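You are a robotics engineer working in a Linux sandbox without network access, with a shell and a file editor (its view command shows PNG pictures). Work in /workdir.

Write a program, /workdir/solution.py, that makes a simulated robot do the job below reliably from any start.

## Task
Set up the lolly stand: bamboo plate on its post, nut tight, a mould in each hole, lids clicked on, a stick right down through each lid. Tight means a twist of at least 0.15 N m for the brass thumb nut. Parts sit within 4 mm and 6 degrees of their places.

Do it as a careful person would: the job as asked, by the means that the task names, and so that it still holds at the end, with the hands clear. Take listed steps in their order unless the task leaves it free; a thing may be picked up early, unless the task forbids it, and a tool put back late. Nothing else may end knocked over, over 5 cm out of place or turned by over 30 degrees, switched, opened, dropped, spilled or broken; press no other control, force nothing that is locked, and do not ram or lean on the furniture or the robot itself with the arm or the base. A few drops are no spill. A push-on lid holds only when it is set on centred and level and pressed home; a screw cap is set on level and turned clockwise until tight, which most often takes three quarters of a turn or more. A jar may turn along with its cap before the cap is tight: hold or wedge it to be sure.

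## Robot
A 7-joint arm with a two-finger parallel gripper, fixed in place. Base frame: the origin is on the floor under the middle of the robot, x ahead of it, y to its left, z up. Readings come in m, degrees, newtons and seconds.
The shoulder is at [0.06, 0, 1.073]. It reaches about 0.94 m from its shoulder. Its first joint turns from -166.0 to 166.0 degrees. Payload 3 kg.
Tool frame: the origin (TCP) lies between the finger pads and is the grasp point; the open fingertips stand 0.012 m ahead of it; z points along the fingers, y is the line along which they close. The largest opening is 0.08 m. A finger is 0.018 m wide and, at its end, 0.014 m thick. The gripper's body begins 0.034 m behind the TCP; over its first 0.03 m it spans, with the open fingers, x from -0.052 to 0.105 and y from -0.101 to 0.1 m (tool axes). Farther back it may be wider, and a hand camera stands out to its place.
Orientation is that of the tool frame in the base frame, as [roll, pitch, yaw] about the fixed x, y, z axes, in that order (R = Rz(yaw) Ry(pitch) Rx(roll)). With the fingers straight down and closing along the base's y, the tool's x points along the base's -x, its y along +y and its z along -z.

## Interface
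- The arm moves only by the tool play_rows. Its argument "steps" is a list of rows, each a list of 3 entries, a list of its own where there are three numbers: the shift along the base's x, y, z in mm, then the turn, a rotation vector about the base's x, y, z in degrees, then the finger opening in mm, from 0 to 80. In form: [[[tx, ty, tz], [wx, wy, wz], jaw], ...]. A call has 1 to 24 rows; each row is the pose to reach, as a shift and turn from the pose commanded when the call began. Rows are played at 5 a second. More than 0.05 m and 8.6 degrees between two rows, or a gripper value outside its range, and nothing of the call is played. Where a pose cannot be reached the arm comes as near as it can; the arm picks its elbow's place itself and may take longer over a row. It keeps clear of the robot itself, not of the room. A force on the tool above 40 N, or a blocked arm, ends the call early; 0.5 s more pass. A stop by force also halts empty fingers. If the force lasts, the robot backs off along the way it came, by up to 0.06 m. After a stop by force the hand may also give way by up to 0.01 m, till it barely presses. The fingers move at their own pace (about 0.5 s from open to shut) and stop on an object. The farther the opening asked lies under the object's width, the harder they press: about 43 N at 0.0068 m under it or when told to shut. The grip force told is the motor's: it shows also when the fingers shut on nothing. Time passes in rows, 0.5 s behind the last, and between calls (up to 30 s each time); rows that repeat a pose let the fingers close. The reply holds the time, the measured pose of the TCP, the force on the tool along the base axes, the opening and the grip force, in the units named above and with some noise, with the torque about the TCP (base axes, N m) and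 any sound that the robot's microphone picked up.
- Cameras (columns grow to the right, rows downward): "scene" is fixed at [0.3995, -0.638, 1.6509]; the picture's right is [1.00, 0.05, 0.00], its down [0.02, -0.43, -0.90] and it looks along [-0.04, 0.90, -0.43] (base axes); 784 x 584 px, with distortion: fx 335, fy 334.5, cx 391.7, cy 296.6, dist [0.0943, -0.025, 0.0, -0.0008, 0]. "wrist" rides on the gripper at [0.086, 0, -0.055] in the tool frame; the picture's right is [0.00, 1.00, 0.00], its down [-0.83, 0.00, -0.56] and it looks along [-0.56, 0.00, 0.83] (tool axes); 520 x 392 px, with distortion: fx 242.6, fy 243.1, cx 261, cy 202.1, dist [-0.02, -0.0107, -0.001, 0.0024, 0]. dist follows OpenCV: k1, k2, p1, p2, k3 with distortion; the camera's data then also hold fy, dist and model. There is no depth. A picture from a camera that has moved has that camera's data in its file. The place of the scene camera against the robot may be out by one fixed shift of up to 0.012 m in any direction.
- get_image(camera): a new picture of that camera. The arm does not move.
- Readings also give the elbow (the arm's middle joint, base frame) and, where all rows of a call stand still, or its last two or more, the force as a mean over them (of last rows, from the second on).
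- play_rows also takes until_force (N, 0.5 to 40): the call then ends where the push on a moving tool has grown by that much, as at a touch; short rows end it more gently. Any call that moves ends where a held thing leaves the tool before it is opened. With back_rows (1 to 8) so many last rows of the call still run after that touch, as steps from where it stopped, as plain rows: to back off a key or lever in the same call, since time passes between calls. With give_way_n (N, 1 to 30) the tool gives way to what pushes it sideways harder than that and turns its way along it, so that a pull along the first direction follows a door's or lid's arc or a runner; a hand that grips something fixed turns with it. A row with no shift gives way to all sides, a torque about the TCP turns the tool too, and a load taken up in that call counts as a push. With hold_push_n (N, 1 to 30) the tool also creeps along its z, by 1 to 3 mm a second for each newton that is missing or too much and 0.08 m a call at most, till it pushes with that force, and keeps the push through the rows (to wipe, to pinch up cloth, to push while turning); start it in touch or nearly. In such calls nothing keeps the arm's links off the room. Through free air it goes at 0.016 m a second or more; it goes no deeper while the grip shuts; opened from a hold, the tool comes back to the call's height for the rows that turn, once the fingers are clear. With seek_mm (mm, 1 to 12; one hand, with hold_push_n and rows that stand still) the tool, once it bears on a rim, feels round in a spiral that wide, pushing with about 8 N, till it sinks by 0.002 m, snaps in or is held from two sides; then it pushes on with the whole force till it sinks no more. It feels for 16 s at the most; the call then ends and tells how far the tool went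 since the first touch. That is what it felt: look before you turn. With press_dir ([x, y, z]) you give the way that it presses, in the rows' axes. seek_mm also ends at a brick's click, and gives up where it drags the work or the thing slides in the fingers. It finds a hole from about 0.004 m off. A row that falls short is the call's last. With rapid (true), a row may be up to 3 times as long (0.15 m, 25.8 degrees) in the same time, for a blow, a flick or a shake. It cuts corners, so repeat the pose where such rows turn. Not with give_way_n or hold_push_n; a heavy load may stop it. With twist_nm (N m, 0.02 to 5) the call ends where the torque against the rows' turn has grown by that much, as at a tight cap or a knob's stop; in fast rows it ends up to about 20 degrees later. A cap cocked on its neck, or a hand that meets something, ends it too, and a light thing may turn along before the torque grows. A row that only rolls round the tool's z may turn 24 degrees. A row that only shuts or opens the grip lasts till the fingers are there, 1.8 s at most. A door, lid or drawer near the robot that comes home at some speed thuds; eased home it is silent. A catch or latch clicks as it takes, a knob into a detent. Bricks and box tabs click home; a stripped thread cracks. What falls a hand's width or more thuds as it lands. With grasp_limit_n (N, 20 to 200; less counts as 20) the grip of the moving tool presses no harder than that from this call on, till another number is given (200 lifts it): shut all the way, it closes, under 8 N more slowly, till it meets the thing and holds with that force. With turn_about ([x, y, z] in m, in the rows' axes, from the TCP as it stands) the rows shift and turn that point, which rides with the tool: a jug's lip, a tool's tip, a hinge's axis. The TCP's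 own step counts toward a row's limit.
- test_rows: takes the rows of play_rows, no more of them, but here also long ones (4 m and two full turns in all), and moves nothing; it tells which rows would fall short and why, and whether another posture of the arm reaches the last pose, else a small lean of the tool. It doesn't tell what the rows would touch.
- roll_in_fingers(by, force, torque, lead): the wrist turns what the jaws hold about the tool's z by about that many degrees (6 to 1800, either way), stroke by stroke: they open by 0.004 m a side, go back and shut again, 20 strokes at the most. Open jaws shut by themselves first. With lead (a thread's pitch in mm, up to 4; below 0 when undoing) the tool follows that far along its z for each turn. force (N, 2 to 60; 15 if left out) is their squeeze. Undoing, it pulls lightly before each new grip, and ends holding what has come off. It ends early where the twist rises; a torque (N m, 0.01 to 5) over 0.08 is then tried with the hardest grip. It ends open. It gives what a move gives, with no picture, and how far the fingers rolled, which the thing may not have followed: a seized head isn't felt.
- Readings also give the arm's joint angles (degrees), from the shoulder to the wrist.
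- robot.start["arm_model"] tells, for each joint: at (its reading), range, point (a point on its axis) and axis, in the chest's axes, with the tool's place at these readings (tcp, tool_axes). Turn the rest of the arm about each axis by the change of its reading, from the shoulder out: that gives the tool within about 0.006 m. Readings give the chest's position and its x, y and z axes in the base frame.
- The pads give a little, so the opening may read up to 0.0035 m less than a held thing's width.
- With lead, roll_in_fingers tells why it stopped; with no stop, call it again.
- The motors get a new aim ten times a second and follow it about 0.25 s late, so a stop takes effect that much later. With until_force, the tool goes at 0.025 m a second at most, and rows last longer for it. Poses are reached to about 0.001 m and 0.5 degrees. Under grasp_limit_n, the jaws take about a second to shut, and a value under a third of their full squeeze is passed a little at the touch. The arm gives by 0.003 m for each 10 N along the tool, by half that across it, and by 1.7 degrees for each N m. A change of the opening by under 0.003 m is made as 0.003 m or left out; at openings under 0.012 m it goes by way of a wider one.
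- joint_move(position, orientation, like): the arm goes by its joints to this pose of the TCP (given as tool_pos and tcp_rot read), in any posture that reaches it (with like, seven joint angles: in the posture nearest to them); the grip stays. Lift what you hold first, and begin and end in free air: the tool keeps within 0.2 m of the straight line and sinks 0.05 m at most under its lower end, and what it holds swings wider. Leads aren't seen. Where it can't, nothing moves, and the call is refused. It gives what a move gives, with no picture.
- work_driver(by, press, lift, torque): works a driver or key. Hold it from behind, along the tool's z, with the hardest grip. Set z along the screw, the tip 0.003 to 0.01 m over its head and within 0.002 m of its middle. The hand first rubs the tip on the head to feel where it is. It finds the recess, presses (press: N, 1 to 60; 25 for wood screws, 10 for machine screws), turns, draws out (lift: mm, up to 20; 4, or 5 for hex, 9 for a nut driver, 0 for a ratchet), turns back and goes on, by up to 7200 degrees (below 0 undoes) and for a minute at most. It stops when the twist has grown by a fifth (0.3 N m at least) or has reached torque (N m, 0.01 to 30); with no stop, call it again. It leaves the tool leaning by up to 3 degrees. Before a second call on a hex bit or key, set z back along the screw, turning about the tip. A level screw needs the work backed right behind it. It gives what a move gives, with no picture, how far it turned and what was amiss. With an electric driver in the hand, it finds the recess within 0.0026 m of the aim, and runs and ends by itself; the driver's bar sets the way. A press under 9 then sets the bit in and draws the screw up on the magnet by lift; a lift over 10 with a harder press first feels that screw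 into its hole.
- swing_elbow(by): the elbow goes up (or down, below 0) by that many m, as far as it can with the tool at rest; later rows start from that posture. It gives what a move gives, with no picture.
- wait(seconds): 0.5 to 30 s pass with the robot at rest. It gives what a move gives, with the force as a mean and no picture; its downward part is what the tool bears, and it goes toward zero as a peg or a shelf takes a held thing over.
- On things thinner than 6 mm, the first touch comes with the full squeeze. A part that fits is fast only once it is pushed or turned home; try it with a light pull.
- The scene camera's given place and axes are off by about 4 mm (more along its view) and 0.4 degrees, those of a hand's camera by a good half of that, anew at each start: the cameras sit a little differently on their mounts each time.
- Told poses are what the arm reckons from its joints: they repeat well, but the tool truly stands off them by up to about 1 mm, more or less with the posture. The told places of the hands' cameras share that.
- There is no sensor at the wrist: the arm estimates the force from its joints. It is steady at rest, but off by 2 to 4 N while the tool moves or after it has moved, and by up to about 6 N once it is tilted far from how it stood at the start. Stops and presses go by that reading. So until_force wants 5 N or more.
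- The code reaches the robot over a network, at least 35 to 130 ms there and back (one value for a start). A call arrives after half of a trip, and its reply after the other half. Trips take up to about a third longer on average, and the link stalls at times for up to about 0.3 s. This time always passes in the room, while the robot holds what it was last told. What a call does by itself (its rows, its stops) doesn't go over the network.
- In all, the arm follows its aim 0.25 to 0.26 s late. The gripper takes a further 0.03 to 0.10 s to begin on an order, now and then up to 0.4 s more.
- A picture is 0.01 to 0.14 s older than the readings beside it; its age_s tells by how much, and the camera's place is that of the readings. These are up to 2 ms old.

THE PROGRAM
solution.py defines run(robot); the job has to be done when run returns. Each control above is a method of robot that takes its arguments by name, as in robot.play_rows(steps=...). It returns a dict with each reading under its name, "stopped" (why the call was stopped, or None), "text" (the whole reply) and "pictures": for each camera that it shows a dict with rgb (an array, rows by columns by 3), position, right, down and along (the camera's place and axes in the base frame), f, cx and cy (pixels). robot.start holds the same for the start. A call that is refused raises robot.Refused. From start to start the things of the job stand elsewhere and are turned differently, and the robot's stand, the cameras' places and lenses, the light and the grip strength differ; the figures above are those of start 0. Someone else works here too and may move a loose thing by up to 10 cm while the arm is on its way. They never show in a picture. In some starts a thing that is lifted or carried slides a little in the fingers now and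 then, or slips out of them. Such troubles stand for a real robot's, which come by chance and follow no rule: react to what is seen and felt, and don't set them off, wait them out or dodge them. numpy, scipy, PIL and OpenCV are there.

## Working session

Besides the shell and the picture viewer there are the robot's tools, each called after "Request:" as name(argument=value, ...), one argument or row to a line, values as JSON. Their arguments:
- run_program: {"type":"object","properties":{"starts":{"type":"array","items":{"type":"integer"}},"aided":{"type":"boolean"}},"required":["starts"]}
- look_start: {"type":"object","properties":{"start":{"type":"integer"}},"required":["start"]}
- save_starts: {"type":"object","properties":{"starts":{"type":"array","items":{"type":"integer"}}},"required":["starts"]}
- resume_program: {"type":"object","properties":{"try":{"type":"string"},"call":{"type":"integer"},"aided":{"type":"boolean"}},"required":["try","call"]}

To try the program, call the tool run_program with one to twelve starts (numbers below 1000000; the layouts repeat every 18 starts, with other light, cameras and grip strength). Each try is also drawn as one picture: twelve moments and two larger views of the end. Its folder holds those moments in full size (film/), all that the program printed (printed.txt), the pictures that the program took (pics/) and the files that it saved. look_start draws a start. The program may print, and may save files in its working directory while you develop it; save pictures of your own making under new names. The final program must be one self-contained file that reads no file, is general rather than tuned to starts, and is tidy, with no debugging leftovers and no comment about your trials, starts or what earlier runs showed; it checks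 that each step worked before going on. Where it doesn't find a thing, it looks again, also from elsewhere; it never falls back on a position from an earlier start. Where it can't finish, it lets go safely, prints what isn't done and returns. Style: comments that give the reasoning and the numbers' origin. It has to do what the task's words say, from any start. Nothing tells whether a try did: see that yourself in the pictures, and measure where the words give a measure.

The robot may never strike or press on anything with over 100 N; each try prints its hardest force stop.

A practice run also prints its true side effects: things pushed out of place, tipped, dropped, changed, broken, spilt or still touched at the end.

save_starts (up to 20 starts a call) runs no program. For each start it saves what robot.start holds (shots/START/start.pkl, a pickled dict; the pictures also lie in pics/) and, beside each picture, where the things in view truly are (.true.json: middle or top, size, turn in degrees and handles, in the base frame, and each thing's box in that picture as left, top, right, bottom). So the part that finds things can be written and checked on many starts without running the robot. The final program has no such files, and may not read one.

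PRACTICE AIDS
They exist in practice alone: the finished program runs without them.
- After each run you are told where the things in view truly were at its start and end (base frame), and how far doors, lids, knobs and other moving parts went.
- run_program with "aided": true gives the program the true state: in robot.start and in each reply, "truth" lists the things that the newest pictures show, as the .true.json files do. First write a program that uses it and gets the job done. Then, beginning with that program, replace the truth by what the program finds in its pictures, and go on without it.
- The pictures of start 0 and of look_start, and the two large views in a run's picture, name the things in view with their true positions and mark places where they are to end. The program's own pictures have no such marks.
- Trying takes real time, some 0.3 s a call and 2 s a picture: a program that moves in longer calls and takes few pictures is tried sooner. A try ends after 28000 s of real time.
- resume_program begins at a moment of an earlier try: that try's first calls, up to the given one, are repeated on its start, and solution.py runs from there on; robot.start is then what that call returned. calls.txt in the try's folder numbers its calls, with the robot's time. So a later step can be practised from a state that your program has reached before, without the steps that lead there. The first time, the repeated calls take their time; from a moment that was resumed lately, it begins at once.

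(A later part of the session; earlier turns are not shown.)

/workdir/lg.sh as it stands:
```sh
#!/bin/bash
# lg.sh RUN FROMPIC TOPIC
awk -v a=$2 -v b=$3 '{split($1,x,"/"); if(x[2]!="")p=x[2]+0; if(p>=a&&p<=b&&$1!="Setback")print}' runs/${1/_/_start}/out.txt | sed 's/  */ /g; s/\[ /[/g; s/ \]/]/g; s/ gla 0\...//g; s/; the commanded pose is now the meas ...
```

View /workdir/runs/019_start16/film.png

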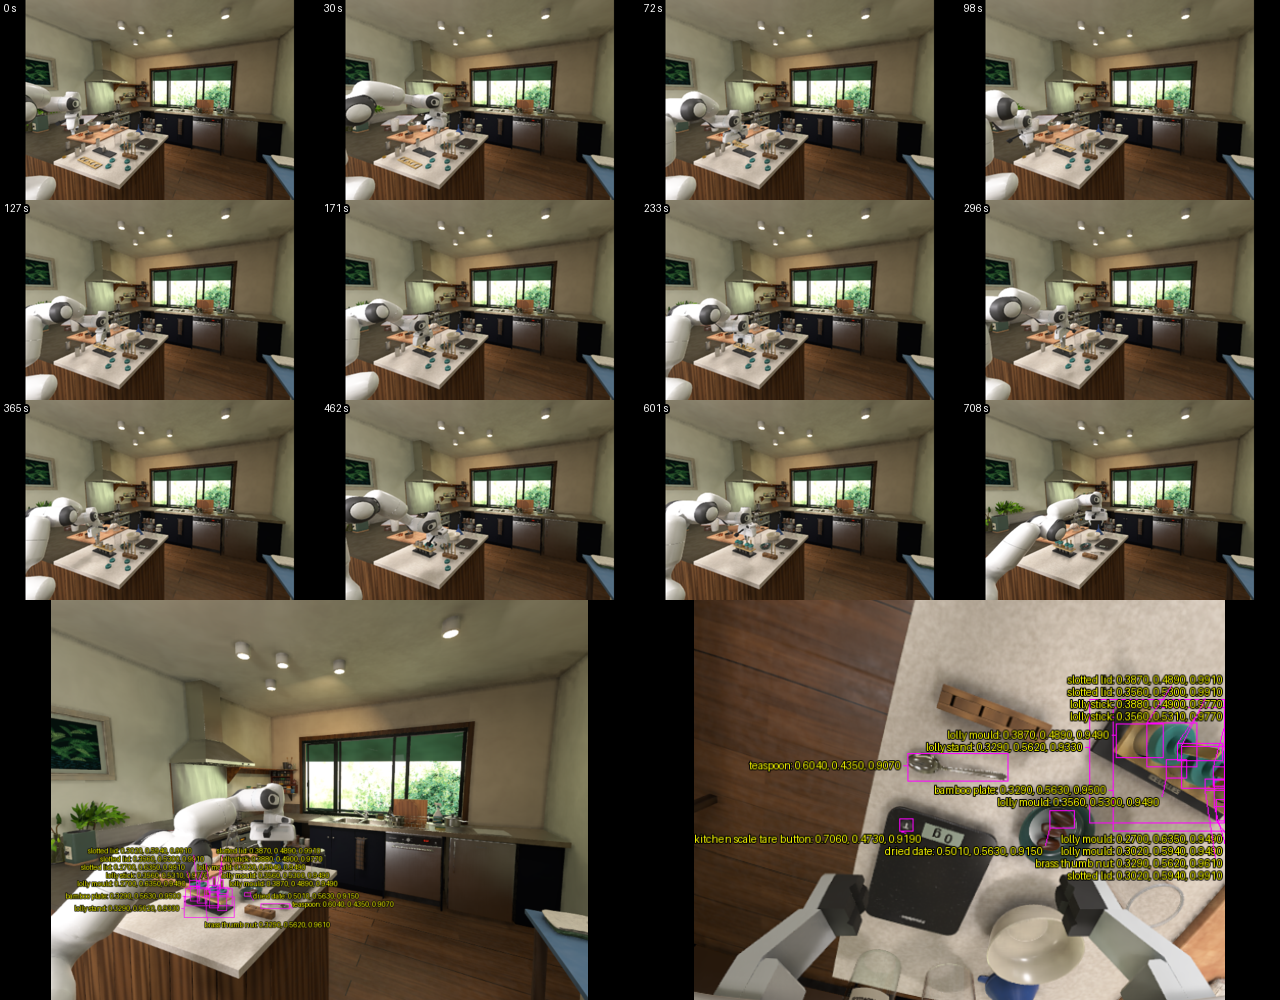

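```bash
cd /workdir && ./lg.sh 019_10 0 112 "sighted|follow_load ERR" | cut -c1-150 | sed -n '1,12p;52,100p'; grep -n "tighten" runs/019_start0/rows.txt | grep -v PIC | tail -48 | sed -E 's/  */ /g; s/, /,/g' | awk '{print $1,$3,$4,$5,$6,$7,$9,$10,$11,$12,$13}' | cut -c1-150
```

```text
13/5 calibrate True 0.99 [0.2 2.5 -5.9] ERR [-0.3 -0.3 0.] yaw 0.4 tilt 0
30/13 survey pla 0.99 rac 0.82 lid 0.80 lid 0.79 lid 0.79 lid 0.79 nut 0.91 mou 0.84 mou 0.80 mou 0.79 mou 0.57 sti 0.84 sti 0.83 sti 0.78 sti 0.77
30/13 choose plate [309 476 904] head 139 lean [0 0 0] at 13 direct
 ! the plate NOT THERE (last fit plate 0.30)
Setback: the plate NOT THERE
51/23 survey pla 0.98 rac 0.83 lid 0.94 lid 0.94 lid 0.94 lid 0.91 nut 0.92 mou 0.84 mou 0.81 mou 0.79 mou 0.59 sti 0.88 sti 0.77 sti 0.71 sti 0.71
51/23 choose plate [295 502 904] head 139 lean [0 0 0] at 13 direct
55/25 measured plate 0.98 moved [0.2 -0.2 0.] -0.0 lean 0.0 ERR [0.3 -0.7 0.] yaw 0.5 tilt 0
58/25 close_on dz -0.3 open 53.8
63/27 measured stand 0.82 moved [-0.1 -0.1 0.] -0.1 lean 0.0 ERR [-0.1 -0.4 0.5] yaw 0.1 tilt 0
67/28 lower plate 0.3 [0.4, -0.2, 0.8]
73/30 measured plate 0.97 moved [0.1 0.1 0.4] -0.1 lean 0.1 ERR [0. -0.3 0.4] yaw -0.0 tilt 0
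245/76 secure DONE True ('mould', 0.093) t=398 cpu=38
245/76 choose lid [420 476 911] head 79 lean [0 0 0] at 13 direct
249/78 measured lid 0.95 moved [0.3 -0.6 0.] 1.2 lean 0.0 ERR [-0.4 -1.1 0.] yaw 0.5 tilt 0
252/78 close_on dz 0.2 open 40.5
258/81 measured mould 0.87 moved [-0.9 0.5 0.] 0.0 lean 0.0 ERR [-0.6 -0.9 0.] yaw 0.0 tilt 0
262/82 lower lid 1.8 [-1.1, 0.4, 1.1]
264/82 push_lid heard: snap
270/84 measured lid 0.96 moved [0.2 -0.1 0.4] -90.0 lean 0.4 ERR [-0.4 -1. 0.4] yaw -0.2 tilt 0
270/84 secure DONE True ('lid', -0.093) t=438 cpu=42
270/84 choose lid [426 365 911] head 66 lean [0 0 0] at 13 direct
274/86 measured lid 0.94 moved [-0.1 -0.2 0.] 1.0 lean 0.0 ERR [-0.4 -1.1 0.] yaw -0.2 tilt 0
277/86 close_on dz -0.2 open 40.9
283/89 measured mould 0.86 moved [0.6 -0.4 0.] 0.0 lean 0.0 ERR [-0.5 -0. 0.] yaw 0.0 tilt 0
287/90 lower lid 1.0 [-0.8, -0.4, 0.5]
289/90 push_lid 
295/92 measured lid 0.95 moved [0.2 -0.5 1.5] -88.5 lean 0.0 ERR [-0.3 -0.5 0.5] yaw -0.7 tilt 0
299/92 push_lid heard: snap
300/92 press PRESS
304/94 measured lid 0.95 moved [0.2 -0.2 1.3] -88.6 lean 0.3 ERR [-0.3 -0.2 0.3] yaw -0.8 tilt 0
304/94 secure DONE True ('lid', -0.042) t=484 cpu=45
304/94 choose lid [531 385 911] head 47 lean [0 0 0] at 13 direct
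308/96 measured lid 0.94 moved [0.1 -0.4 0.] -0.5 lean 0.0 ERR [-0.4 -0.8 0.] yaw 0.4 tilt 0
311/96 close_on dz 0.1 open 40.7
317/99 measured mould 0.88 moved [0. -0.2 0.] 0.0 lean 0.0 ERR [-0.6 -0.2 0.] yaw 0.0 tilt 0
321/100 lower lid 1.5 [-1.6, 0.5, 1.6]
323/100 push_lid heard: snap
329/102 measured lid 0.95 moved [-0.1 -1.7 0.7] -91.7 lean 0.6 ERR [0.3 -0.9 0.7] yaw -0.9 tilt 0
329/102 secure DONE True ('lid', 0.042) t=518 cpu=47
329/102 choose lid [468 278 911] head 76 lean [0 0 0] at 13 direct
333/104 measured lid 0.94 moved [-0. 0. 0.] -1.0 lean 0.0 ERR [-0.6 -0.7 0.] yaw 0.1 tilt 0
336/104 close_on dz -0.3 open 40.9
342/107 measured mould 0.88 moved [0.8 0.1 0.] 0.0 lean 0.0 ERR [-0.3 0.1 0.] yaw 0.0 tilt 0
346/108 lower lid 1.1 [0.4, -0.8, 0.4]
348/108 push_lid heard: snap
354/110 measured lid 0.95 moved [0.4 -1.1 0.3] -91.6 lean 0.2 ERR [0.1 -1. 0.3] yaw 0.2 tilt 0
354/110 secure DONE True ('lid', 0.093) t=554 cpu=49
354/110 choose stick [565 502 966] head 45 lean [-1 0 0] at 116 direct
358/112 measured stick 0.79 moved [-0.1 -0.7 0.] -0.0 lean 1.9 ERR [-0.1 -0.5 -0.5] yaw 0.1 tilt 1
361/112 close_on dz -0.4 open 2.1
93:93 secure>tighten>move {} 2 157.8 [0.4926,0.4851,0.9723] [2.3,-0.3,-0.2] -0.03 0.0367 [36.0,23.7,13.9,101.7,-6.9,55.5,-190.6] []
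94:94 secure>tighten>set_jaw {} 3 159.2 [0.4926,0.4846,0.9721] [2.5,2.0,-0.3] -0.01 0.0258 [35.9,23.7,13.9,101.8,-6.9,55.4,-190.6] []
95:95 secure>tighten>roll {'twist_nm': 0.27} 14 162.5 [-180.0,0.1,123.0] [6.2,2.4,-0.4] 0.01 0.0256 [76.0,26.5,-31.5,101.6,16.1,56.4,95.2]
96:96 secure>tighten>set_jaw {} 3 164.3 [0.4927,0.4846,0.9712] [2.3,0.6,-1.0] -0.02 0.0365 [75.9,26.6,-31.4,101.5,16.2,56.6,95.3] []
97:97 secure>tighten>roll {} 14 167.7 [0.4923,0.4841,0.9724] [0.5,-1.9,-0.8] -0.07 0.0365 [37.0,23.5,12.6,101.8,-5.9,55.5,-191.7] []
98:98 secure>tighten>move {} 2 168.7 [0.4922,0.4843,0.9714] [0.2,-0.7,-0.6] -0.08 0.0365 [37.0,23.6,12.5,101.8,-5.9,55.4,-191.2] []
99:99 secure>tighten>set_jaw {} 3 170.1 [0.4924,0.4843,0.9715] [0.9,-0.9,-0.8] -0.04 0.0256 [37.0,23.6,12.5,101.9,-5.9,55.4,-191.2] []
100:100 secure>tighten>roll {'twist_nm': 0.27} 14 173.5 [-180.0,0.0,122.7] [4.6,1.4,-0.7] -0.01 0.0256 [75.4,26.4,-30.9,101.6,15.9,56.3,95.5]
101:101 secure>tighten>set_jaw {} 3 174.7 [0.492,0.484,0.9717] [1.1,-0.9,-0.8] -0.03 0.0365 [75.4,26.2,-30.8,101.7,15.8,56.4,95.2] []
102:102 secure>tighten>roll {} 14 178.1 [0.4917,0.4843,0.9716] [0.5,-1.5,-1.2] 0.05 0.0365 [36.3,23.6,13.4,101.9,-6.3,55.4,-191.6] []
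103:103 secure>tighten>move {} 2 179.1 [0.4917,0.4842,0.9703] [1.1,-1.3,-1.1] 0.01 0.0365 [36.4,23.7,13.3,101.9,-6.3,55.4,-191.1] []
104:104 secure>tighten>set_jaw {} 3 180.5 [0.4921,0.484,0.9704] [1.5,-1.1,-1.0] 0.04 0.0256 [36.4,23.7,13.3,101.9,-6.3,55.4,-191.1] []
105:105 secure>tighten>roll {'twist_nm': 0.27} 14 184.0 [180.0,0.0,123.1] [4.0,2.4,-0.2] -0.04 0.0256 [75.0,26.3,-30.4,101.8,15.6,56.1,95.4]
106:106 secure>tighten>set_jaw {} 3 185.2 [0.4921,0.4837,0.9706] [1.7,-0.8,-1.4] 0.06 0.0365 [75.0,26.1,-30.3,101.9,15.5,56.1,95.2] []
107:107 secure>tighten>roll {} 14 188.6 [0.4922,0.4836,0.9709] [0.3,-0.3,-1.1] -0.27 0.0365 [35.4,23.5,14.4,102.4,-7.1,54.8,-191.1] []
108:108 secure>tighten>move {} 2 189.6 [0.4918,0.4837,0.9698] [0.1,-0.2,-0.6] -0.17 0.0365 [35.5,23.6,14.3,102.4,-7.0,54.7,-190.7] []
109:109 secure>tighten>set_jaw {} 3 191.0 [0.4919,0.4836,0.9699] [0.4,0.2,-0.5] -0.16 0.0256 [35.5,23.6,14.3,102.4,-7.0,54.7,-190.7] []
110:110 secure>tighten>roll {'twist_nm': 0.27} 14 194.8 [-179.9,0.1,-156.7] [0.6,0.5,-1.2] 0.02 0.0256 [64.9,24.5,-18.8,101.8,9.2,55.2,19.2]
111:111 secure>tighten>set_jaw {} 3 196.2 [0.4934,0.485,0.9694] [0.9,-0.1,-1.0] 0.0 0.0365 [64.9,24.5,-18.8,101.8,9.2,55.1,19.2] []
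112:112 secure>tighten>roll {} 10 198.8 [0.4934,0.4848,0.9696] [0.3,-1.0,-0.7] 0.06 0.0365 [35.6,23.9,14.1,102.0,-7.2,54.9,-191.0] []
113:113 secure>tighten>move {} 2 199.7 [0.4925,0.4835,0.9695] [0.6,-0.5,-1.0] -0.01 0.0365 [35.7,23.6,14.1,102.3,-7.1,54.8,-190.6] []
114:114 secure>tighten>set_jaw {} 3 201.1 [0.4923,0.4837,0.9695] [-0.8,-0.3,-0.3] -0.03 0.026 [35.7,23.6,14.1,102.3,-7.1,54.8,-190.6] []
116:116 secure>tighten>proves_tight>roll {} 1 202.1 [0.4922,0.4837,0.9695] [0.6,-0.9,-1.1] -0.1 0.026 [36.3,23.6,13.3,102.3,-6.7,54.8,-184.9] []
118:118 secure>tighten>proves_tight>roll {} 1 203.0 [0.4921,0.4838,0.9695] [0.7,-0.5,-2.1] 0.0 0.026 [37.0,23.5,12.6,102.3,-6.4,54.8,-178.8] []
120:120 secure>tighten>proves_tight>roll {} 1 203.9 [0.492,0.4838,0.9694] [0.3,-0.7,-0.7] 0.07 0.026 [37.6,23.5,11.9,102.3,-6.0,54.8,-173.4] []
122:122 secure>tighten>proves_tight>roll {} 1 204.8 [0.492,0.4839,0.9694] [1.0,0.0,-1.3] 0.04 0.026 [38.3,23.5,11.2,102.3,-5.7,54.8,-167.4] []
124:124 secure>tighten>proves_tight>roll {} 1 205.8 [0.4918,0.4841,0.9695] [0.2,-0.8,-0.6] 0.1 0.026 [38.9,23.4,10.5,102.2,-5.3,54.8,-161.5] []
126:126 secure>tighten>proves_tight>roll {} 1 206.7 [0.4918,0.4842,0.9695] [0.5,0.0,-1.8] 0.04 0.026 [39.6,23.4,9.8,102.2,-5.0,54.8,-155.8] []
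128:128 secure>tighten>proves_tight>roll {} 1 207.6 [0.4918,0.4842,0.9695] [0.4,-0.5,-1.7] -0.13 0.026 [42.0,23.3,7.0,102.2,-3.7,54.8,-150.6] []
130:130 secure>tighten>proves_tight>roll {} 1 208.5 [0.4917,0.4843,0.9695] [0.2,0.5,-1.0] -0.07 0.026 [42.6,23.3,6.4,102.2,-3.3,54.8,-144.9] []
132:132 secure>tighten>proves_tight>roll {} 1 209.4 [0.4917,0.4844,0.9694] [1.8,0.0,0.1] -0.06 0.026 [43.3,23.3,5.7,102.1,-3.0,54.8,-139.0] []
134:134 secure>tighten>proves_tight>roll {} 1 210.4 [0.4917,0.4845,0.9694] [2.5,2.4,-0.2] 0.0 0.026 [43.9,23.2,5.0,102.1,-2.6,54.8,-133.3] []
135:135 secure>tighten>set_jaw {} 3 211.8 [0.4917,0.4835,0.9693] [1.2,-0.5,-0.7] -0.09 0.037 [43.8,23.1,5.0,102.3,-2.6,54.8,-133.4] []
136:136 secure>tighten>roll {} 3 213.0 [0.4926,0.4838,0.9692] [1.8,-1.0,-1.2] 0.04 0.037 [36.8,23.7,12.8,102.1,-6.4,54.9,-191.5] []
137:137 secure>tighten>move {} 2 213.9 [0.4924,0.4841,0.9695] [1.9,-0.6,-1.2] 0.1 0.037 [36.9,23.7,12.7,102.1,-6.4,54.9,-191.0] []
138:138 secure>tighten>set_jaw {} 3 215.3 [0.4924,0.4841,0.9695] [1.8,-0.6,-1.1] 0.1 0.026 [36.9,23.7,12.7,102.1,-6.4,54.9,-191.0] []
139:139 secure>tighten>roll {'twist_nm': 0.27} 22 220.3 [179.8,0.2,-172.7] [4.1,1.2,-1.8] -0.07 0.026 [65.9,24.4,-19.8,102.2,9.9,54.8,34.7]
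140:140 secure>tighten>roll {'twist_nm': 0.27} 6 222.4 [179.9,0.0,123.4] [3.3,0.5,-0.6] 0.01 0.0253 [74.9,26.4,-30.1,101.7,15.6,56.0,95.1]
141:141 secure>tighten>set_jaw {} 3 223.8 [0.4923,0.485,0.9694] [1.2,-0.5,-0.7] 0.07 0.0374 [75.1,26.2,-30.2,102.0,15.3,55.6,95.0] []
142:142 secure>tighten>roll {} 14 227.2 [0.4925,0.4846,0.97] [1.4,-0.8,-1.1] -0.16 0.0374 [35.5,23.9,14.3,101.8,-7.1,55.3,-191.3] []
143:143 secure>tighten>move {} 2 228.3 [0.4924,0.4841,0.9681] [1.2,0.0,-1.0] -0.07 0.0374 [35.6,23.9,14.2,102.1,-7.1,54.9,-190.9] []
144:144 secure>tighten>set_jaw {} 3 229.7 [0.4924,0.4842,0.9682] [2.3,1.3,-1.1] -0.15 0.0256 [35.6,23.9,14.2,102.1,-7.1,54.9,-190.9] []
146:146 secure>tighten>proves_tight>roll {} 1 230.6 [0.4924,0.4842,0.9681] [1.5,0.2,-0.8] 0.21 0.0256 [36.1,23.9,13.6,102.0,-6.7,55.0,-185.7] []
148:148 secure>tighten>proves_tight>roll {} 1 231.5 [0.4923,0.4842,0.9681] [2.7,-0.2,-0.5] 0.44 0.0256 [36.7,23.9,12.9,102.0,-6.3,55.0,-180.2] []
150:150 secure>tighten>proves_tight>roll {} 1 232.4 [0.4923,0.4842,0.9681] [1.5,-0.9,-0.1] 0.47 0.0256 [37.3,23.8,12.2,102.0,-6.0,55.0,-174.6] []
152:152 secure>tighten>proves_tight>roll {} 1 233.4 [0.4922,0.4842,0.9681] [1.9,-1.2,-0.4] 0.12 0.0259 [38.0,23.7,11.5,102.0,-5.6,55.0,-168.5] []
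154:154 secure>tighten>proves_tight>roll {} 1 234.3 [0.4921,0.4842,0.9681] [1.5,-0.9,0.2] -0.06 0.026 [38.6,23.7,10.8,102.1,-5.2,54.9,-162.6] []
155:155 secure>tighten>set_jaw {} 3 235.7 [0.4921,0.4842,0.9681] [1.3,-0.7,-0.1] -0.26 0.0371 [38.7,23.7,10.7,102.1,-5.2,54.9,-162.1] []
```

```bash
cd /workdir && cat src/c_view.py src/d_things.py src/e_fit.py
```

```text
# ---------------------------------------------------------------------------- pictures
# Colour differences that are zero on grey, so that shadows and steel leave no edge in them,
# each with the slope per pixel below which an edge counts as grain.
TINTS = {
    "straw": (lambda r, g, b: np.maximum(np.minimum(1.3 * g - 0.3 * r, r) - b, 0), 0.010),
    "brown": (lambda r, g, b: np.maximum(r - b, 0), 0.012),
    "brass": (lambda r, g, b: np.minimum(g, r) - 1.5 * b, 0.015),
    "teal": (lambda r, g, b: np.maximum(g - r, 0), 0.010),
    "dark": (lambda r, g, b: 1 - (r + g + b) / 3, 0.012),
}


def sample(image, pixels, how=cv2.INTER_LINEAR):
    """The image's values at these places; zero outside of it."""
    places = pixels.reshape(-1, pixels.shape[-2], 2).astype(np.float32)
    return cv2.remap(image, places, None, how).reshape(pixels.shape[:-1] + image.shape[2:])


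def slopes(image, blur):
    smooth = cv2.GaussianBlur(image, (0, 0), blur)
    return np.dstack([cv2.Scharr(smooth, -1, 1, 0), cv2.Scharr(smooth, -1, 0, 1)]) / 32


class Eye:
    """The wrist camera's true place against the told one; all its pictures share it."""
    mount = upright()


class View:
    """One wrist picture with the hand's pose, its opening and what it holds."""

    def __init__(self, eye, picture, hand, opening, held=None):
        self.eye, self.hand, self.opening, self.held = eye, hand, opening, held
        self.rgb = self.balanced(np.asarray(picture["rgb"], np.float32))
        axes = np.c_[picture["right"], picture["down"], picture["along"]]
        self.told = Pose(np.array(picture["position"]), Rotation.from_matrix(axes).as_matrix())
        self.focal = np.array([picture["f"], picture.get("fy", picture["f"])])
        self.centre = np.array([picture["cx"], picture["cy"]])
        self.distortion = np.array(picture.get("dist", np.zeros(5)), float)
        self.tints, self.edges = {}, {}

    @staticmethod
    def balanced(rgb):
        """Makes the pale worktop grey; a well exposed one (level 190) then has the value 1."""
        pixels = cv2.blur(rgb, (5, 5))[::4, ::4].reshape(-1, 3)
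        low, high = pixels.min(1), pixels.max(1)
        pale = pixels[(low > 0.68 * high) & (high < 250)
                      & (low >= min(110, np.percentile(low, 80)))]
        white = np.median(pale, axis=0) if len(pale) else np.ones(3, np.float32)
        return rgb * (white.mean() / white / 190)

    def tint(self, name):
        if name not in self.tints:
            self.tints[name] = TINTS[name][0](*np.moveaxis(self.rgb, 2, 0))
        return self.tints[name]

    def slope(self, name):
        if name not in self.edges:
            self.edges[name] = slopes(self.tint(name), 0.7)
        return self.edges[name]

    @property
    def camera(self):
        return self.told @ self.eye.mount

    def project(self, points):
        camera = self.camera
        local = (points - camera.p) @ camera.R
        x, y = np.moveaxis(local[..., :2] / np.maximum(local[..., 2:], 0.005), -1, 0)
        # The lens formula folds back far outside the picture, so it is frozen there.
        u, v = np.clip(x, -1.3, 1.3), np.clip(y, -1.3, 1.3)
        k1, k2, p1, p2, k3 = self.distortion
        r = u * u + v * v
        scale = 1 + r * (k1 + r * (k2 + r * k3))
        return self.centre + self.focal * np.stack(
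            [x * scale + 2 * p1 * u * v + p2 * (r + 2 * u * u),
             y * scale + 2 * p2 * u * v + p1 * (r + 2 * v * v)], -1)

    def masked(self, mask, bodies):
        """The mask without the convex bodies and a margin of three pixels round them."""
        free = np.ones_like(mask)
        for body in bodies:
            cv2.fillConvexPoly(free, cv2.convexHull(np.int32(self.project(body).round())), 0)
        return mask * cv2.erode(free, np.ones((7, 7)))

    @cached_property
    def past_hand(self):
        """One where the hand is not in the way. Its body may show in the lowest tenth."""
        mask = np.zeros(self.rgb.shape[:2], np.float32)
        mask[3:int(0.89 * len(mask)), 3:-3] = 1
        return self.masked(mask, [self.hand(finger(self.opening, side)) for side in (1, -1)])

    @cached_property
    def past_load(self):
        """One where neither the hand nor what it holds is in the way."""
        if self.held is None:
            return self.past_hand
        pose = self.hand @ self.held.pose
        return self.masked(self.past_hand, [pose(c.points) for c in self.held.shape.solids])
# ---------------------------------------------------------------------------- the things
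@dataclass(eq=False)
class Contour:
    """A convex outline. Inside there is more of the tint (sign 1), less (-1) or either (0).

    It is that of a "solid", of a flat mark on the "top" or "bottom", or the upper edge of an
    "outer" or "inner" wall, which is sharp only where the wall faces away from the camera.
    """
    points: np.ndarray
    tint: str
    sign: int = 1
    role: str = "solid"


@dataclass(eq=False)
class Shape:
    contours: list
    height: float
    blocks: list            # (top, radius, half sizes) of the room it takes when upright
    count: int = 1

    @property
    def solids(self):
        return [c for c in self.contours if c.role in ("solid", "outer")]

    @cached_property
    def points(self):
        return np.vstack([c.points for c in self.contours])


def lathed(*profile):
    return np.vstack([circle(radius, z) for radius, z in profile])


def face(length, width, z):
    return np.array([[x * length / 2, y * width / 2, z] for x in (-1, 1) for y in (-1, 1)])


def block_of(size):
    return size[2], 0.0, (size[0] / 2, size[1] / 2)


# The outlines are those that the camera sees, with the parts' rounded edges taken off.
SHAPES = {
    "stand": Shape([Contour(np.vstack([face(*BASE[:2], z) for z in (0.003, 0.0087)]), "dark")],
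                   STUD_TOP, [block_of(BASE), block_of((POST_WIDTH, POST_WIDTH, SHOULDER)),
                              (STUD_TOP, 0.006)]),
    "plate": Shape([Contour(face(*PLATE), "straw", 1, "outer")]
                   + [Contour(circle(HOLE_RADIUS, PLATE[2]) + [x, 0, 0], "straw", -1, "inner")
                      for x in HOLES], PLATE[2], [block_of(PLATE)]),
    "nut": Shape([Contour(lathed((0.0131, 0.005), (0.0131, 0.0135), (0.0115, NUT_HEIGHT)), "brass"),
                  Contour(lathed((0.0105, 0), (0.0105, 0.005)), "brass"),
                  Contour(circle(0.0033, 0), "dark", 1, "bottom"),
                  Contour(circle(0.0033, NUT_HEIGHT), "dark", 1, "top")],
                 NUT_HEIGHT, [(NUT_HEIGHT, NUT_RADIUS)]),
    "mould": Shape([Contour(lathed((0.0138, 0), (0.0172, 0.027), (0.0174, 0.0774)), "dark", 0),
                    Contour(circle(0.0153, 0.0785), "dark", 1, "top")],
                   MOULD_HEIGHT, [(MOULD_HEIGHT, MOULD_RADIUS)], 4),
    "lid": Shape([Contour(lathed((0.0203, 0), (0.0203, 0.012)), "teal"),
                  Contour(lathed((0.010, 0.012), (0.0096, LID_HEIGHT)), "teal"),
                  Contour(circle(0.0178, 0), "dark", 1, "bottom"),
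                  Contour(face(0.0146, 0.0074, 0.0225), "dark", 0, "top")],
                 LID_HEIGHT, [(0.013, LID_RADIUS), (LID_HEIGHT, 0.010)], 4),
    "stick": Shape([Contour(np.vstack([face(width, STICK[1], z) for width, z in (
        (0.005, 0), (STICK[0], 0.004), (STICK[0], STICK[2] - 0.004), (0.005, STICK[2]))]),
        "straw")], STICK[2], [block_of(STICK)], 4),
    "rack": Shape([Contour(slab(RACK), "brown")], RACK[2], [block_of(RACK)]),
    "glass": Shape([Contour(circle(GLASS_RADIUS, GLASS_HEIGHT), "dark", 0, "top")],
                   GLASS_HEIGHT, [(GLASS_HEIGHT, GLASS_RADIUS)], 4),      # all likely ones count
}


@dataclass(eq=False)
class Thing:
    kind: str
    pose: Pose
    support: float = 0.0        # the share of its outline that was last found in the pictures

    @property
    def shape(self):
        return SHAPES[self.kind]

    @property
    def middle(self):
        return self.pose(UP * self.shape.height / 2)

    @property
    def top(self):
        return self.pose(UP * self.shape.height)

    @property
    def body(self):
        return self.pose(self.shape.points)

    @property
    def fallen(self):
        return self.pose.lean > (12 if self.kind == "stick" else 6)     # sticks loll in the rack

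    @property
    def elevation(self):
        return self.body[:, 2].min() - WORKTOP

    @property
    def astray(self):
        """Whether it is anything but upright on the worktop or in the rack."""
        return self.fallen or self.pose.p[2] > WORKTOP + RACK_FLOOR + 0.001

    @property
    def reversed(self):
        """The thing in the same place, but end for end."""
        return replace(self, pose=self.pose @ Pose(self.shape.height * UP, turn([0, 180, 0])))

    def is_same(self, other):
        return (other is not None and other.kind == self.kind
                and np.linalg.norm(other.middle - self.middle) < 0.008)

    @property
    def blocks(self):
        if not self.fallen:
            return [Block(self.pose, self.pose.p[2] + top, *size) for top, *size in self.shape.blocks]
        # A thing that leans or lies is covered by a row of posts along its axis.
        radius = np.linalg.norm(self.shape.points[:, :2], axis=1).max()
        spine = self.pose(np.outer(np.linspace(0, self.shape.height, 12), UP))
        return [Block(upright(*p), p[2] + radius, radius) for p in spine]
# ---------------------------------------------------------------------------- measuring
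def polygon_points(flat, points, spacing, most=200):
    """Evenly spaced points on the hull of flat, as blends of points, with their way along it."""
    order = cv2.convexHull(np.float32(flat), returnPoints=False).ravel()
    after = np.roll(order, -1)
    lengths = np.linalg.norm(flat[after] - flat[order], axis=1)
    ends = np.cumsum(lengths)
    count = int(np.clip(ends[-1] / spacing, 8, most))
    at = (np.arange(count) + 0.5) * ends[-1] / count
    side = np.searchsorted(ends, at)
    way = points[after[side]] - points[order[side]]
    left = (ends[side] - at) / np.maximum(lengths[side], 1e-9)
    return points[after[side]] - left[:, None] * way, unit(way)


def agreement(slope, normals, contour):
    """From 1, for a clear edge of the contour's kind across these normals, down to -1."""
    power = (slope ** 2).sum(-1)
    along = (slope * normals).sum(-1)
    total = power + TINTS[contour.tint][1] ** 2
    if contour.sign:
        return -contour.sign * (along / np.sqrt(total)) ** 3
    return (2 * along ** 2 - power) / total


class Trace:
    """The visible points of one contour of a thing in one view."""

    def __init__(self, view, thing, contour, blocks, mask):
        self.view, self.contour = view, contour
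        pose = thing.pose
        points, way = polygon_points(view.project(pose(contour.points)), contour.points, 2.5)
        world = pose(points)
        pixels = view.project(world)
        along = unit(view.project(pose(points + 1e-4 * way)) - pixels)
        normals = np.c_[along[:, 1], -along[:, 0]]
        sight = unit(view.camera.p - world)
        seen = sample(mask, pixels) > 0.99
        if contour.role == "solid":
            for other in thing.shape.solids:
                if other is not contour:
                    hull = cv2.convexHull(np.float32(view.project(pose(other.points))))
                    seen &= [cv2.pointPolygonTest(hull, tuple(p), True) < -0.5 for p in pixels]
        else:
            seen &= sight @ pose.R[:, 2] * (-1 if contour.role == "bottom" else 1) > 0.2
            facing = (np.cross(pose.R[:, 2], way @ pose.R.T) * sight).sum(1)
            seen &= {"outer": facing < 0.02, "inner": facing > -0.02}.get(contour.role, True)
        rays = world[:, None] + sight[:, None] * np.arange(0, 0.16, 0.004)[:, None]
        for block in blocks:
            if block.top > world[:, 2].min() + 0.002 and apart(block.pose.p, pose.p) < 0.25:
                inside = block.distance(rays.reshape(-1, 3)) < 0.0015
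                seen &= ~inside.reshape(len(rays), -1).any(1) | (world[:, 2] > block.top - 0.002)
        self.points, self.pixels, self.normals = points[seen], pixels[seen], normals[seen]

    def slopes_at(self, offsets):
        places = self.pixels + offsets[:, None, None] * self.normals
        return sample(self.view.slope(self.contour.tint), places, cv2.INTER_CUBIC)

    def score(self, shifts):
        """How well the picture agrees with the trace, shifted as a whole by each of these."""
        slope = sample(self.view.slope(self.contour.tint), self.pixels + shifts[:, None])
        return agreement(slope, self.normals, self.contour).sum(1)

    def confirmed(self):
        near = self.slopes_at(np.array([-0.7, 0.0, 0.7]))
        return agreement(near, self.normals, self.contour).max(0) > 0.6

    def edges(self, reach):
        """The clearest edge within reach pixels of each point: its place and its weight."""
        offsets = np.arange(-reach - 1, reach + 1.1, 0.5)
        slope = self.slopes_at(offsets)
        rise = (slope * self.normals).sum(-1)
        rise = -self.contour.sign * rise if self.contour.sign else np.abs(rise)
        peak = (rise[2:-2] >= rise[1:-3]) & (rise[2:-2] > rise[3:-1])
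        near = np.exp(-(offsets[2:-2, None] / reach) ** 2)
        best = 2 + np.argmax(peak * near * np.maximum(rise[2:-2], 0), axis=0)
        each = np.arange(len(best))
        before, top, after = (rise[best + k, each] for k in (-2, 0, 2))
        vertex = np.clip((after - before) / np.maximum(4 * top - 2 * (before + after), 1e-6), -1, 1)
        weight = agreement(slope[best, each], self.normals, self.contour) * peak[best - 2, each]
        return self.pixels + (offsets[best] + vertex)[:, None] * self.normals, np.maximum(weight, 0)


def traces_of(thing, view, blocks=(), in_hand=False):
    mask = view.past_hand if in_hand else view.past_load
    found = [Trace(view, thing, contour, blocks, mask) for contour in thing.shape.contours]
    return [trace for trace in found if len(trace.points)]


def support(thing, views, blocks=(), in_hand=False, presumed=0.0):
    """The share of the thing's visible outline that the pictures show."""
    hits = [hit for view in views for trace in traces_of(thing, view, blocks, in_hand)
            for hit in trace.confirmed()]
    return (sum(hits) + 10 * presumed) / (len(hits) + 10)       # a few points prove nothing


def snugness(thing, views, blocks):
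    """Like support, but an edge counts half if it is 0.7 pixels off: it tells like shapes apart."""
    scores = [0.0] * 10
    for trace in (trace for view in views for trace in traces_of(thing, view, blocks)):
        pixels, weights = trace.edges(2.5)
        scores += list(weights / (1 + (np.linalg.norm(pixels - trace.pixels, axis=1) / 0.7) ** 2))
    return np.mean(scores)


def freedom(shift, spin=(0, 0, 0), axes=np.eye(3)):
    """The motions that a fit may use, one a row: as far as expected along and about the axes."""
    rows = np.diag(np.r_[shift, spin]) @ np.kron(np.eye(2), axes.T)
    return rows[rows.any(1)]


def moved(pose, motion, pivot):
    spin = turn(motion[3:])
    return Pose(pivot + motion[:3] + spin @ (pose.p - pivot), spin @ pose.R)


def least_misfit(misfit, weights, start, tolerance):
    """Gauss-Newton with Cauchy weights. The unknowns are in units of what was expected."""
    q = start
    for _ in range(3):
        now = misfit(q)
        change = np.array([(misfit(q + 0.01 * step) - now) / 0.01 for step in np.eye(len(q))])
        weighted = change * weights / (1 + (now / tolerance) ** 2)
        q = q - np.linalg.solve(weighted @ change.T + np.eye(len(q)), weighted @ now + q)
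    return q


def fit(thing, views, motions, blocks=(), search=10, in_hand=False, eye=None):
    """The thing, moved till its outlines lie on the edges in the pictures.

    It may be up to search pixels off at first. With eye, the camera's mounting is fitted too.
    """
    if thing.kind in ROUND and (thing.kind != "lid" or thing.fallen):     # its spin does not show
        spin = np.r_[0, 0, 0, thing.pose.R[:, 2]]
        motions = motions - np.outer(motions @ spin, spin)
    mounting = freedom([0.003, 0.003, 0.006], [0.3] * 3) if eye else np.zeros((0, 6))
    mount = eye.mount if eye else None

    def placed(q):
        if eye:
            eye.mount = moved(mount, q[len(motions):] @ mounting, mount.p)
        return Thing(thing.kind, moved(thing.pose, q[:len(motions)] @ motions, thing.middle))

    def misfit(q):
        pose = placed(q).pose
        return np.concatenate([((t.view.project(pose(t.points)) - pixels) * t.normals).sum(1)
                               for t, pixels, _ in matches])

    q = np.zeros(len(motions) + len(mounting))
    shifts = np.mgrid[-search:search + 1, -search:search + 1].reshape(2, -1).T
    for reach in (None, 4.0, 2.5, 1.5):
        matches = []
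        for view in views:
            traces = traces_of(placed(q), view, blocks, in_hand)
            if reach:
                matches += [(t, *t.edges(reach)) for t in traces]
            elif traces:
                near = 1 - 0.15 * np.linalg.norm(shifts, axis=1) / max(search, 1)
                best = shifts[np.argmax(near * sum(t.score(shifts) for t in traces))]
                matches += [(t, t.pixels + best, np.ones(len(t.pixels))) for t in traces]
        if not matches:
            return Thing(thing.kind, thing.pose)
        q = least_misfit(misfit, np.concatenate([m[2] for m in matches]), q, (reach or 12) / 3)
    result = placed(q)
    return replace(result, support=support(result, views, blocks, in_hand))
```

```bash
cd /workdir && cat src/f_find.py; cat src/x_drop.py; cat ed.py; awk 'length>100{print FILENAME": "FNR": "length}' src/[a-h]_*.py
```

```text
# ---------------------------------------------------------------------------- finding
ON_WORKTOP = freedom([0.004, 0.004, 0], [0, 0, 4])
IN_RACK = freedom([0.003, 0.003, 0], [2, 2, 0])         # a slot keeps a stick's height and yaw
ANYHOW = freedom([0.004, 0.004, 0.004], [8, 8, 8])
FOUND = 0.5         # least support of a thing that is there: half of its outline
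SURE = 0.65         # the same on the stand, whose many edges can fake up to half of an outline


@dataclass(eq=False)
class Rest:
    """A way in which a thing rests on the worktop, and how it is searched for."""
    kind: str
    level: float            # height at which its outline is seen
    cell: float             # grid of the search
    yaws: range = range(1)
    outlines: int = 1       # so many of its contours lie at that level
    pitch: float = 0.0
    foot: float = 0.0       # height of its origin
    tint: str = ""          # one that stands out from clutter better than that of its outline

    def pose(self, x, y, yaw):
        return upright(x, y, WORKTOP + self.foot, yaw) @ turned([0, self.pitch, 0])


STANDING = {rest.kind: rest for rest in (
    Rest("stand", 0.006, 0.003, range(0, 180, 3)),
    Rest("plate", 0.006, 0.003, range(0, 180, 3), outlines=5),
    Rest("rack", 0.020, 0.003, range(0, 180, 5)),
    Rest("nut", 0.010, 0.0015, tint="straw"),
    Rest("lid", 0.007, 0.002),
    Rest("mould", MOULD_HEIGHT, 0.001, outlines=2),
    Rest("glass", GLASS_HEIGHT, 0.0012))}
ON_ITS_SIDE = Rest("mould", MOULD_RADIUS, 0.002, range(0, 360, 10), pitch=90, foot=MOULD_RADIUS)


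class Chart:
    """A square grid over the worktop, onto which pictures are laid at a chosen height."""

    def __init__(self, centre, radius, cell):
        self.cell, self.size = cell, 8 * int(radius / cell / 4)
        self.corner = np.asarray(centre[:2]) - cell * self.size / 2

    def place(self, row, column):
        return self.corner + self.cell * np.stack([column, row], -1)

    def pixels(self, view, z):
        """Where each cell is in the picture; every eighth is projected, the rest blended."""
        coarse = self.place(*np.mgrid[3.5:self.size:8, 3.5:self.size:8])
        pixels = view.project(np.dstack([coarse, np.full(coarse.shape[:2], z)]))
        return cv2.resize(np.float32(np.clip(pixels, -9000, 9000)), (self.size, self.size))

    def edge_field(self, views, contour, z, blocks):
        """The edges' directions summed over the views, and how many see each cell past the blocks.

        Where the sign is free the angle is doubled, so that opposite slopes add up.
        """
        field, seen = 0, 0
        for view in views:
            pixels = self.pixels(view, z)
            mask = view.masked(view.past_load, [block.corners for block in blocks])
            mask = cv2.erode(sample(mask, pixels), np.ones((3, 3)))
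            slope = slopes(sample(view.tint(contour.tint), pixels), 0.9).view(np.complex64)[..., 0]
            way = slope / np.sqrt(np.abs(slope) ** 2 + TINTS[contour.tint][1] ** 2)
            field, seen = field + mask * (way if contour.sign else way * way), seen + mask
        return field, seen

    def stencil(self, contour, axes):
        """What edge_field shows round a thing with these axes in the middle cell."""
        points = contour.points @ axes.T / self.cell * [1, 1, 0]
        points, way = polygon_points(points[:, :2], points, 0.5, 1000)
        normals = way[:, 1] - 1j * way[:, 0]
        half = 1 + int(np.abs(points).max())
        stencil = np.zeros((2 * half + 1,) * 2, np.complex64)
        np.add.at(stencil, tuple(np.int32(points[:, 1::-1].round()).T + half),
                  -contour.sign * normals if contour.sign else normals ** 2)
        return stencil / len(points)


def guesses(rest, views, centre, radius, count, blocks=(), before=()):
    """The poses at which the outline matches best, among edges that were not there before."""
    def matched(image, stencil):
        return cv2.filter2D(image, -1, stencil, borderType=cv2.BORDER_CONSTANT)

    chart = Chart(centre, radius, rest.cell)
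    contours = [replace(c, tint=rest.tint or c.tint)
                for c in SHAPES[rest.kind].contours[:rest.outlines]]
    fields = [chart.edge_field(views, c, WORKTOP + rest.level, blocks) for c in contours]
    for contour, (field, seen) in zip(contours, fields) if before else ():
        old, old_seen = chart.edge_field(before, contour, WORKTOP + rest.level, ())
        share = (old * field.conj()).real * seen / (old_seen * np.abs(field) ** 2 + 0.01)
        field *= 1 - np.clip(share, 0, 1)
    best, best_yaw = np.zeros((2, chart.size, chart.size), np.float32)
    for yaw in rest.yaws:
        stencils = [chart.stencil(c, rest.pose(0, 0, yaw).R) for c in contours]
        score = sum(matched(field.real, s.real) + matched(field.imag, s.imag)
                    for (field, _), s in zip(fields, stencils))
        score /= matched(fields[0][1], np.abs(stencils[0])) + 1     # more views, more trust
        best_yaw[score > best] = yaw
        best = np.maximum(best, score)
    peaks = np.argwhere((best == ndimage.maximum_filter(best, int(0.03 / rest.cell))) & (best > 0))
    peaks = sorted(map(tuple, peaks), key=lambda peak: -best[peak])[:count]
    return [rest.pose(*chart.place(*peak), best_yaw[peak]) for peak in peaks]


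def slot_found(lid, views):
    """The lid, turned about its axis till its slot lies on the one in the pictures."""
    def score(thing):
        traces = [Trace(view, thing, slot, (), view.past_load) for view in views]
        return sum(trace.score(shifts).max() for trace in traces if len(trace.points))

    slot, shifts = lid.shape.contours[-1], np.mgrid[-1:2, -1:2].reshape(2, -1).T
    return max((replace(lid, pose=lid.pose @ upright(yaw=yaw)) for yaw in range(-90, 90, 10)),
               key=score)


def find(rest, views, centre, radius, blocks=()):
    """All that looks like a thing that stands in this way near centre."""
    search = 10 if rest.kind == "rack" else 3       # from one side its walls widen its outline
    things = [fit(Thing(rest.kind, pose), views, ON_WORKTOP, blocks, search)
              for pose in guesses(rest, views, centre, radius, 2 * SHAPES[rest.kind].count + 4)]
    return [slot_found(t, views) if t.kind == "lid" else t for t in things if t.support > FOUND]


def plausible(things, blocks):
    """The things that are well supported and not inside of something else."""
    return [t for t in things if t.support > FOUND and t.elevation > -0.004
            and clearance(np.array([t.middle if t.fallen else t.pose(0.005 * UP)]), blocks) > 0]


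def surest(things, count=1):
    """So many of the things, the best supported first, and none of them twice."""
    kept = []
    for thing in sorted(things, key=lambda t: -t.support):
        room = max(0.008, 0.7 * GRIP_WIDTH.get(thing.kind, 0.1))
        if all(np.linalg.norm(thing.middle - other.middle) > room for other in kept):
            kept.append(thing)
    return kept[:count]


# ---------------------------------------------------------------------------- dropped parts
def squared(thing, within):
    """The thing with its y axis level (a stick: x or y), and at a right angle if it nearly is."""
    axis, lean = thing.pose.R[:, 2], thing.pose.lean
    if abs(wrap(lean, 90)) < within:
        lean = 90 * round(lean / 90)
    axes = turn([0, 0, bearing(axis)]) @ turn([0, lean, 0])
    roll = bearing(axes.T @ thing.pose.R[:, 0])
    if lean % 180:
        roll = roll - wrap(roll, 90) if thing.kind == "stick" else 0
    axes = axes @ turn([0, 0, roll])
    return replace(thing, pose=Pose(thing.middle - axes[:, 2] * thing.shape.height / 2, axes))


def grounded(thing):
    return replace(thing, pose=thing.pose.raised(-thing.elevation))


def settled(thing, views, blocks):
    """The thing fitted in any attitude; if it all but rests on the worktop, it is taken to do so."""
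    thing = fit(thing, views, ANYHOW, blocks, search=2)
    resting = grounded(squared(thing, 45))
    ends = np.outer([0, thing.shape.height], UP)
    if np.abs(thing.pose(ends) - resting.pose(ends))[:, 2].max() < 0.005:
        resting = fit(resting, views, ON_WORKTOP, blocks, search=2)
        if resting.support > thing.support - 0.1:
            return resting
    return squared(thing, 0)


def fit_stray(starts, views, blocks, search):
    """The best fit that follows from any of these starts, whichever way round."""
    def merit(thing):       # most things rest on the worktop, and none sinks into it
        return (snugness(thing, views, blocks) + 0.08 * np.isclose(thing.elevation, 0)
                + 30 * min(0, thing.elevation + 0.001))

    things = [max((fit(start, views, ANYHOW, blocks, search) for start in starts), key=merit)]
    if things[0].kind in ROUND:
        things.append(fit(things[0].reversed, views, ANYHOW, blocks, search))
    return max((settled(thing, views, blocks) for thing in things), key=merit)


def marked_points(views, marks, centre, radius, blocks):
    """The free points in space that are marked in nearly all the views that see them."""
    chart, points = Chart(centre, radius, 0.002), []
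    for z in WORKTOP + np.arange(0.002, SEAT["stick"] + STICK[2], 0.003):
        votes, seen = 0, 0
        for view, mark in zip(views, marks):
            pixels = chart.pixels(view, z)
            mask = sample(view.past_load, pixels)
            votes, seen = votes + mask * sample(np.clip(mark, 0, 1), pixels), seen + mask
        places = chart.place(*np.nonzero((votes > 1.5) & (votes > 0.7 * seen)))
        points.append(np.c_[places, np.full(len(places), z)])
    points = np.vstack(points)
    for block in blocks:
        points = points[block.distance(points) > 0.001]
    return points


def stray_discs(kind, views, centre, radius, blocks):
    """Lids or nuts anywhere: clumps of their colour, tried with the axis in 26 directions."""
    shape, found = SHAPES[kind], []
    marks = [view.tint(shape.contours[0].tint) / 0.06 - 1 for view in views]    # wood: under 0.06
    points = marked_points(views, marks, centre, radius, blocks)
    attitudes = [turn([0, 0, bearing(v)]) @ turn([0, np.degrees(np.arccos(v[2])), 0])
                 for v in unit(box((-1, 1), (-1, 1), (-1, 1), 1.1))]
    while len(points) > 30 and len(found) < shape.count + 2:
        seeds = points[::1 + len(points) // 2000]
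        crowds = cKDTree(points).query_ball_point(seeds, GRIP_WIDTH[kind] / 2, return_length=True)
        distance = np.linalg.norm(points - seeds[crowds.argmax()], axis=1)
        middle = points[distance < 0.7 * GRIP_WIDTH[kind]].mean(0)
        found.append(fit_stray([Thing(kind, Pose(middle - axes[:, 2] * shape.height / 2, axes))
                                for axes in attitudes], views, blocks, search=8))
        points = points[distance > 1.2 * GRIP_WIDTH[kind]]
    return found


def stray_moulds(views, before, centre, radius, blocks):
    """Moulds that lie on the worktop or lean on something low. Their ends are ill seen."""
    moulds = [fit_stray([Thing("mould", pose @ upright(z=z)) for z in (0, -0.015, 0.015)],
                        views, blocks, search=5)
              for pose in guesses(ON_ITS_SIDE, views, centre, radius, 12, blocks, before)]
    return [mould for mould in moulds if clearance(mould.body, blocks) > -0.005]


def wedged_moulds(seated, views, blocks):
    """A mould that has dropped into this hole askew, if there is one."""
    starts = [replace(seated, pose=moved(seated.pose, np.r_[0, 0, 0.002, lean], seated.middle))
              for lean in np.vstack([circle(10, 0, 6), circle(22, 0, 10)])]
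    moulds = surest([fit(start, views, ANYHOW, blocks, search=3) for start in starts])
    return [squared(mould, 0) for mould in moulds if mould.support > SURE]


def longest_line(points, random):
    """Which of the points lie on the stick-long line that they fill best (RANSAC)."""
    best, filled = np.zeros(len(points), bool), 0
    for start in points[random.integers(len(points), size=300)]:
        offsets = points - start
        distance = np.linalg.norm(offsets, axis=1)
        partners = np.flatnonzero((distance > 0.04) & (distance < STICK[2]))
        if len(partners):
            partner = random.choice(partners)
            along = offsets @ unit(offsets[partner])
            near = ((distance ** 2 - along ** 2 < 0.004 ** 2)
                    & (np.abs(along - distance[partner] / 2) < STICK[2]))
            fill = np.minimum(np.unique(along[near] // 0.005, return_counts=True)[1], 8).sum()
            if fill > filled:
                best, filled = near, fill
    return best


def stray_sticks(views, centre, radius, blocks):
    """Sticks that lie or lean: lines of narrow straw colour, of which either end may be hidden."""
    marks = [cv2.morphologyEx(cv2.GaussianBlur(view.tint("straw"), (0, 0), 1.0), cv2.MORPH_TOPHAT,
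                              np.ones((15, 15))) / 0.04 - 1 for view in views]  # grain: under 0.04
    points = marked_points(views, marks, centre, radius, blocks)
    random, found = np.random.default_rng(0), []
    for _ in range(10):
        line = points[longest_line(points, random)] if len(points) else points
        if len(line) < 20:
            break
        middle = line.mean(0)
        axis = np.linalg.svd(line - middle, full_matrices=False)[2][0]
        along, axes = (line - middle) @ axis, turn_between(UP, axis)
        found.append(fit_stray(
            [Thing("stick", Pose(middle + axis * foot, axes @ turn([0, 0, roll])))
             for foot in (along.min(), along.max() - STICK[2]) for roll in range(0, 180, 30)],
            views, blocks, search=4))
        points = points[np.linalg.norm(np.cross(points - middle, axis), axis=1) > 0.009]
    return [stick for stick in found if stick.fallen and stick.reversed.fallen]
# practice: lets go of each part once, at a random moment of its way to the seat
_rng = np.random.default_rng(int(_time.time()))
_KINDS = ('nut', 'mould', 'lid', 'stick')
_state = dict(job=None, left=None, done=set())
_insert = Job.bring
def _ins(s, kind, x):
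    _state['job'] = s
    if kind in _KINDS and (kind, x) not in _state['done']:
        _state['done'].add((kind, x)); _state['left'] = int(_rng.integers(1, 24)) if _rng.random() < dict(nut=.5, mould=.3, lid=.5, stick=.7)[kind] else None
    try: return _insert(s, kind, x)
    finally: _state['left'] = None
Job.bring = _ins
_play = Arm.play
def _pl(a, poses, **o):
    n = _state['left']
    if n is None or o: 
        _state['left'] = None
        return _play(a, poses, **o)
    if n >= len(poses):
        _state['left'] = n - len(poses); return _play(a, poses)
    _state['left'] = None
    part = (poses + poses[-1:] * 2)[:min(n + 2, 23)]; rows = a.rows(part)
    for r in rows[n:]: r[2] = 1000 * _state['job'].grasp.width + 6
    a.note(a.robot.play_rows(steps=rows), part[-1]); _play(a, [a.aim] * 3)
    print('   ! DROP', _state['job'].held.kind, 'row', n, 'of', len(poses))
    return 'the held thing left the tool'
Arm.play = _pl
Job.ATTEMPTS = 6
def sub(f,a,b):
    s=open('src/'+f).read(); assert s.count(a)==1,(f,a,s.count(a)); open('src/'+f,'w').write(s.replace(a,b))
def cut(f,a,b,new):
    s=open('src/'+f).read(); i=s.index(a); j=s.index(b,i) if b else len(s); open('src/'+f,'w').write(s[:i]+new+s[j:])
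src/d_things.py: 120: 102
src/f_find.py: 159: 101
src/g_bench.py: 42: 101
src/h_job.py: 104: 101
src/h_job.py: 224: 103
src/h_job.py: 288: 101
```

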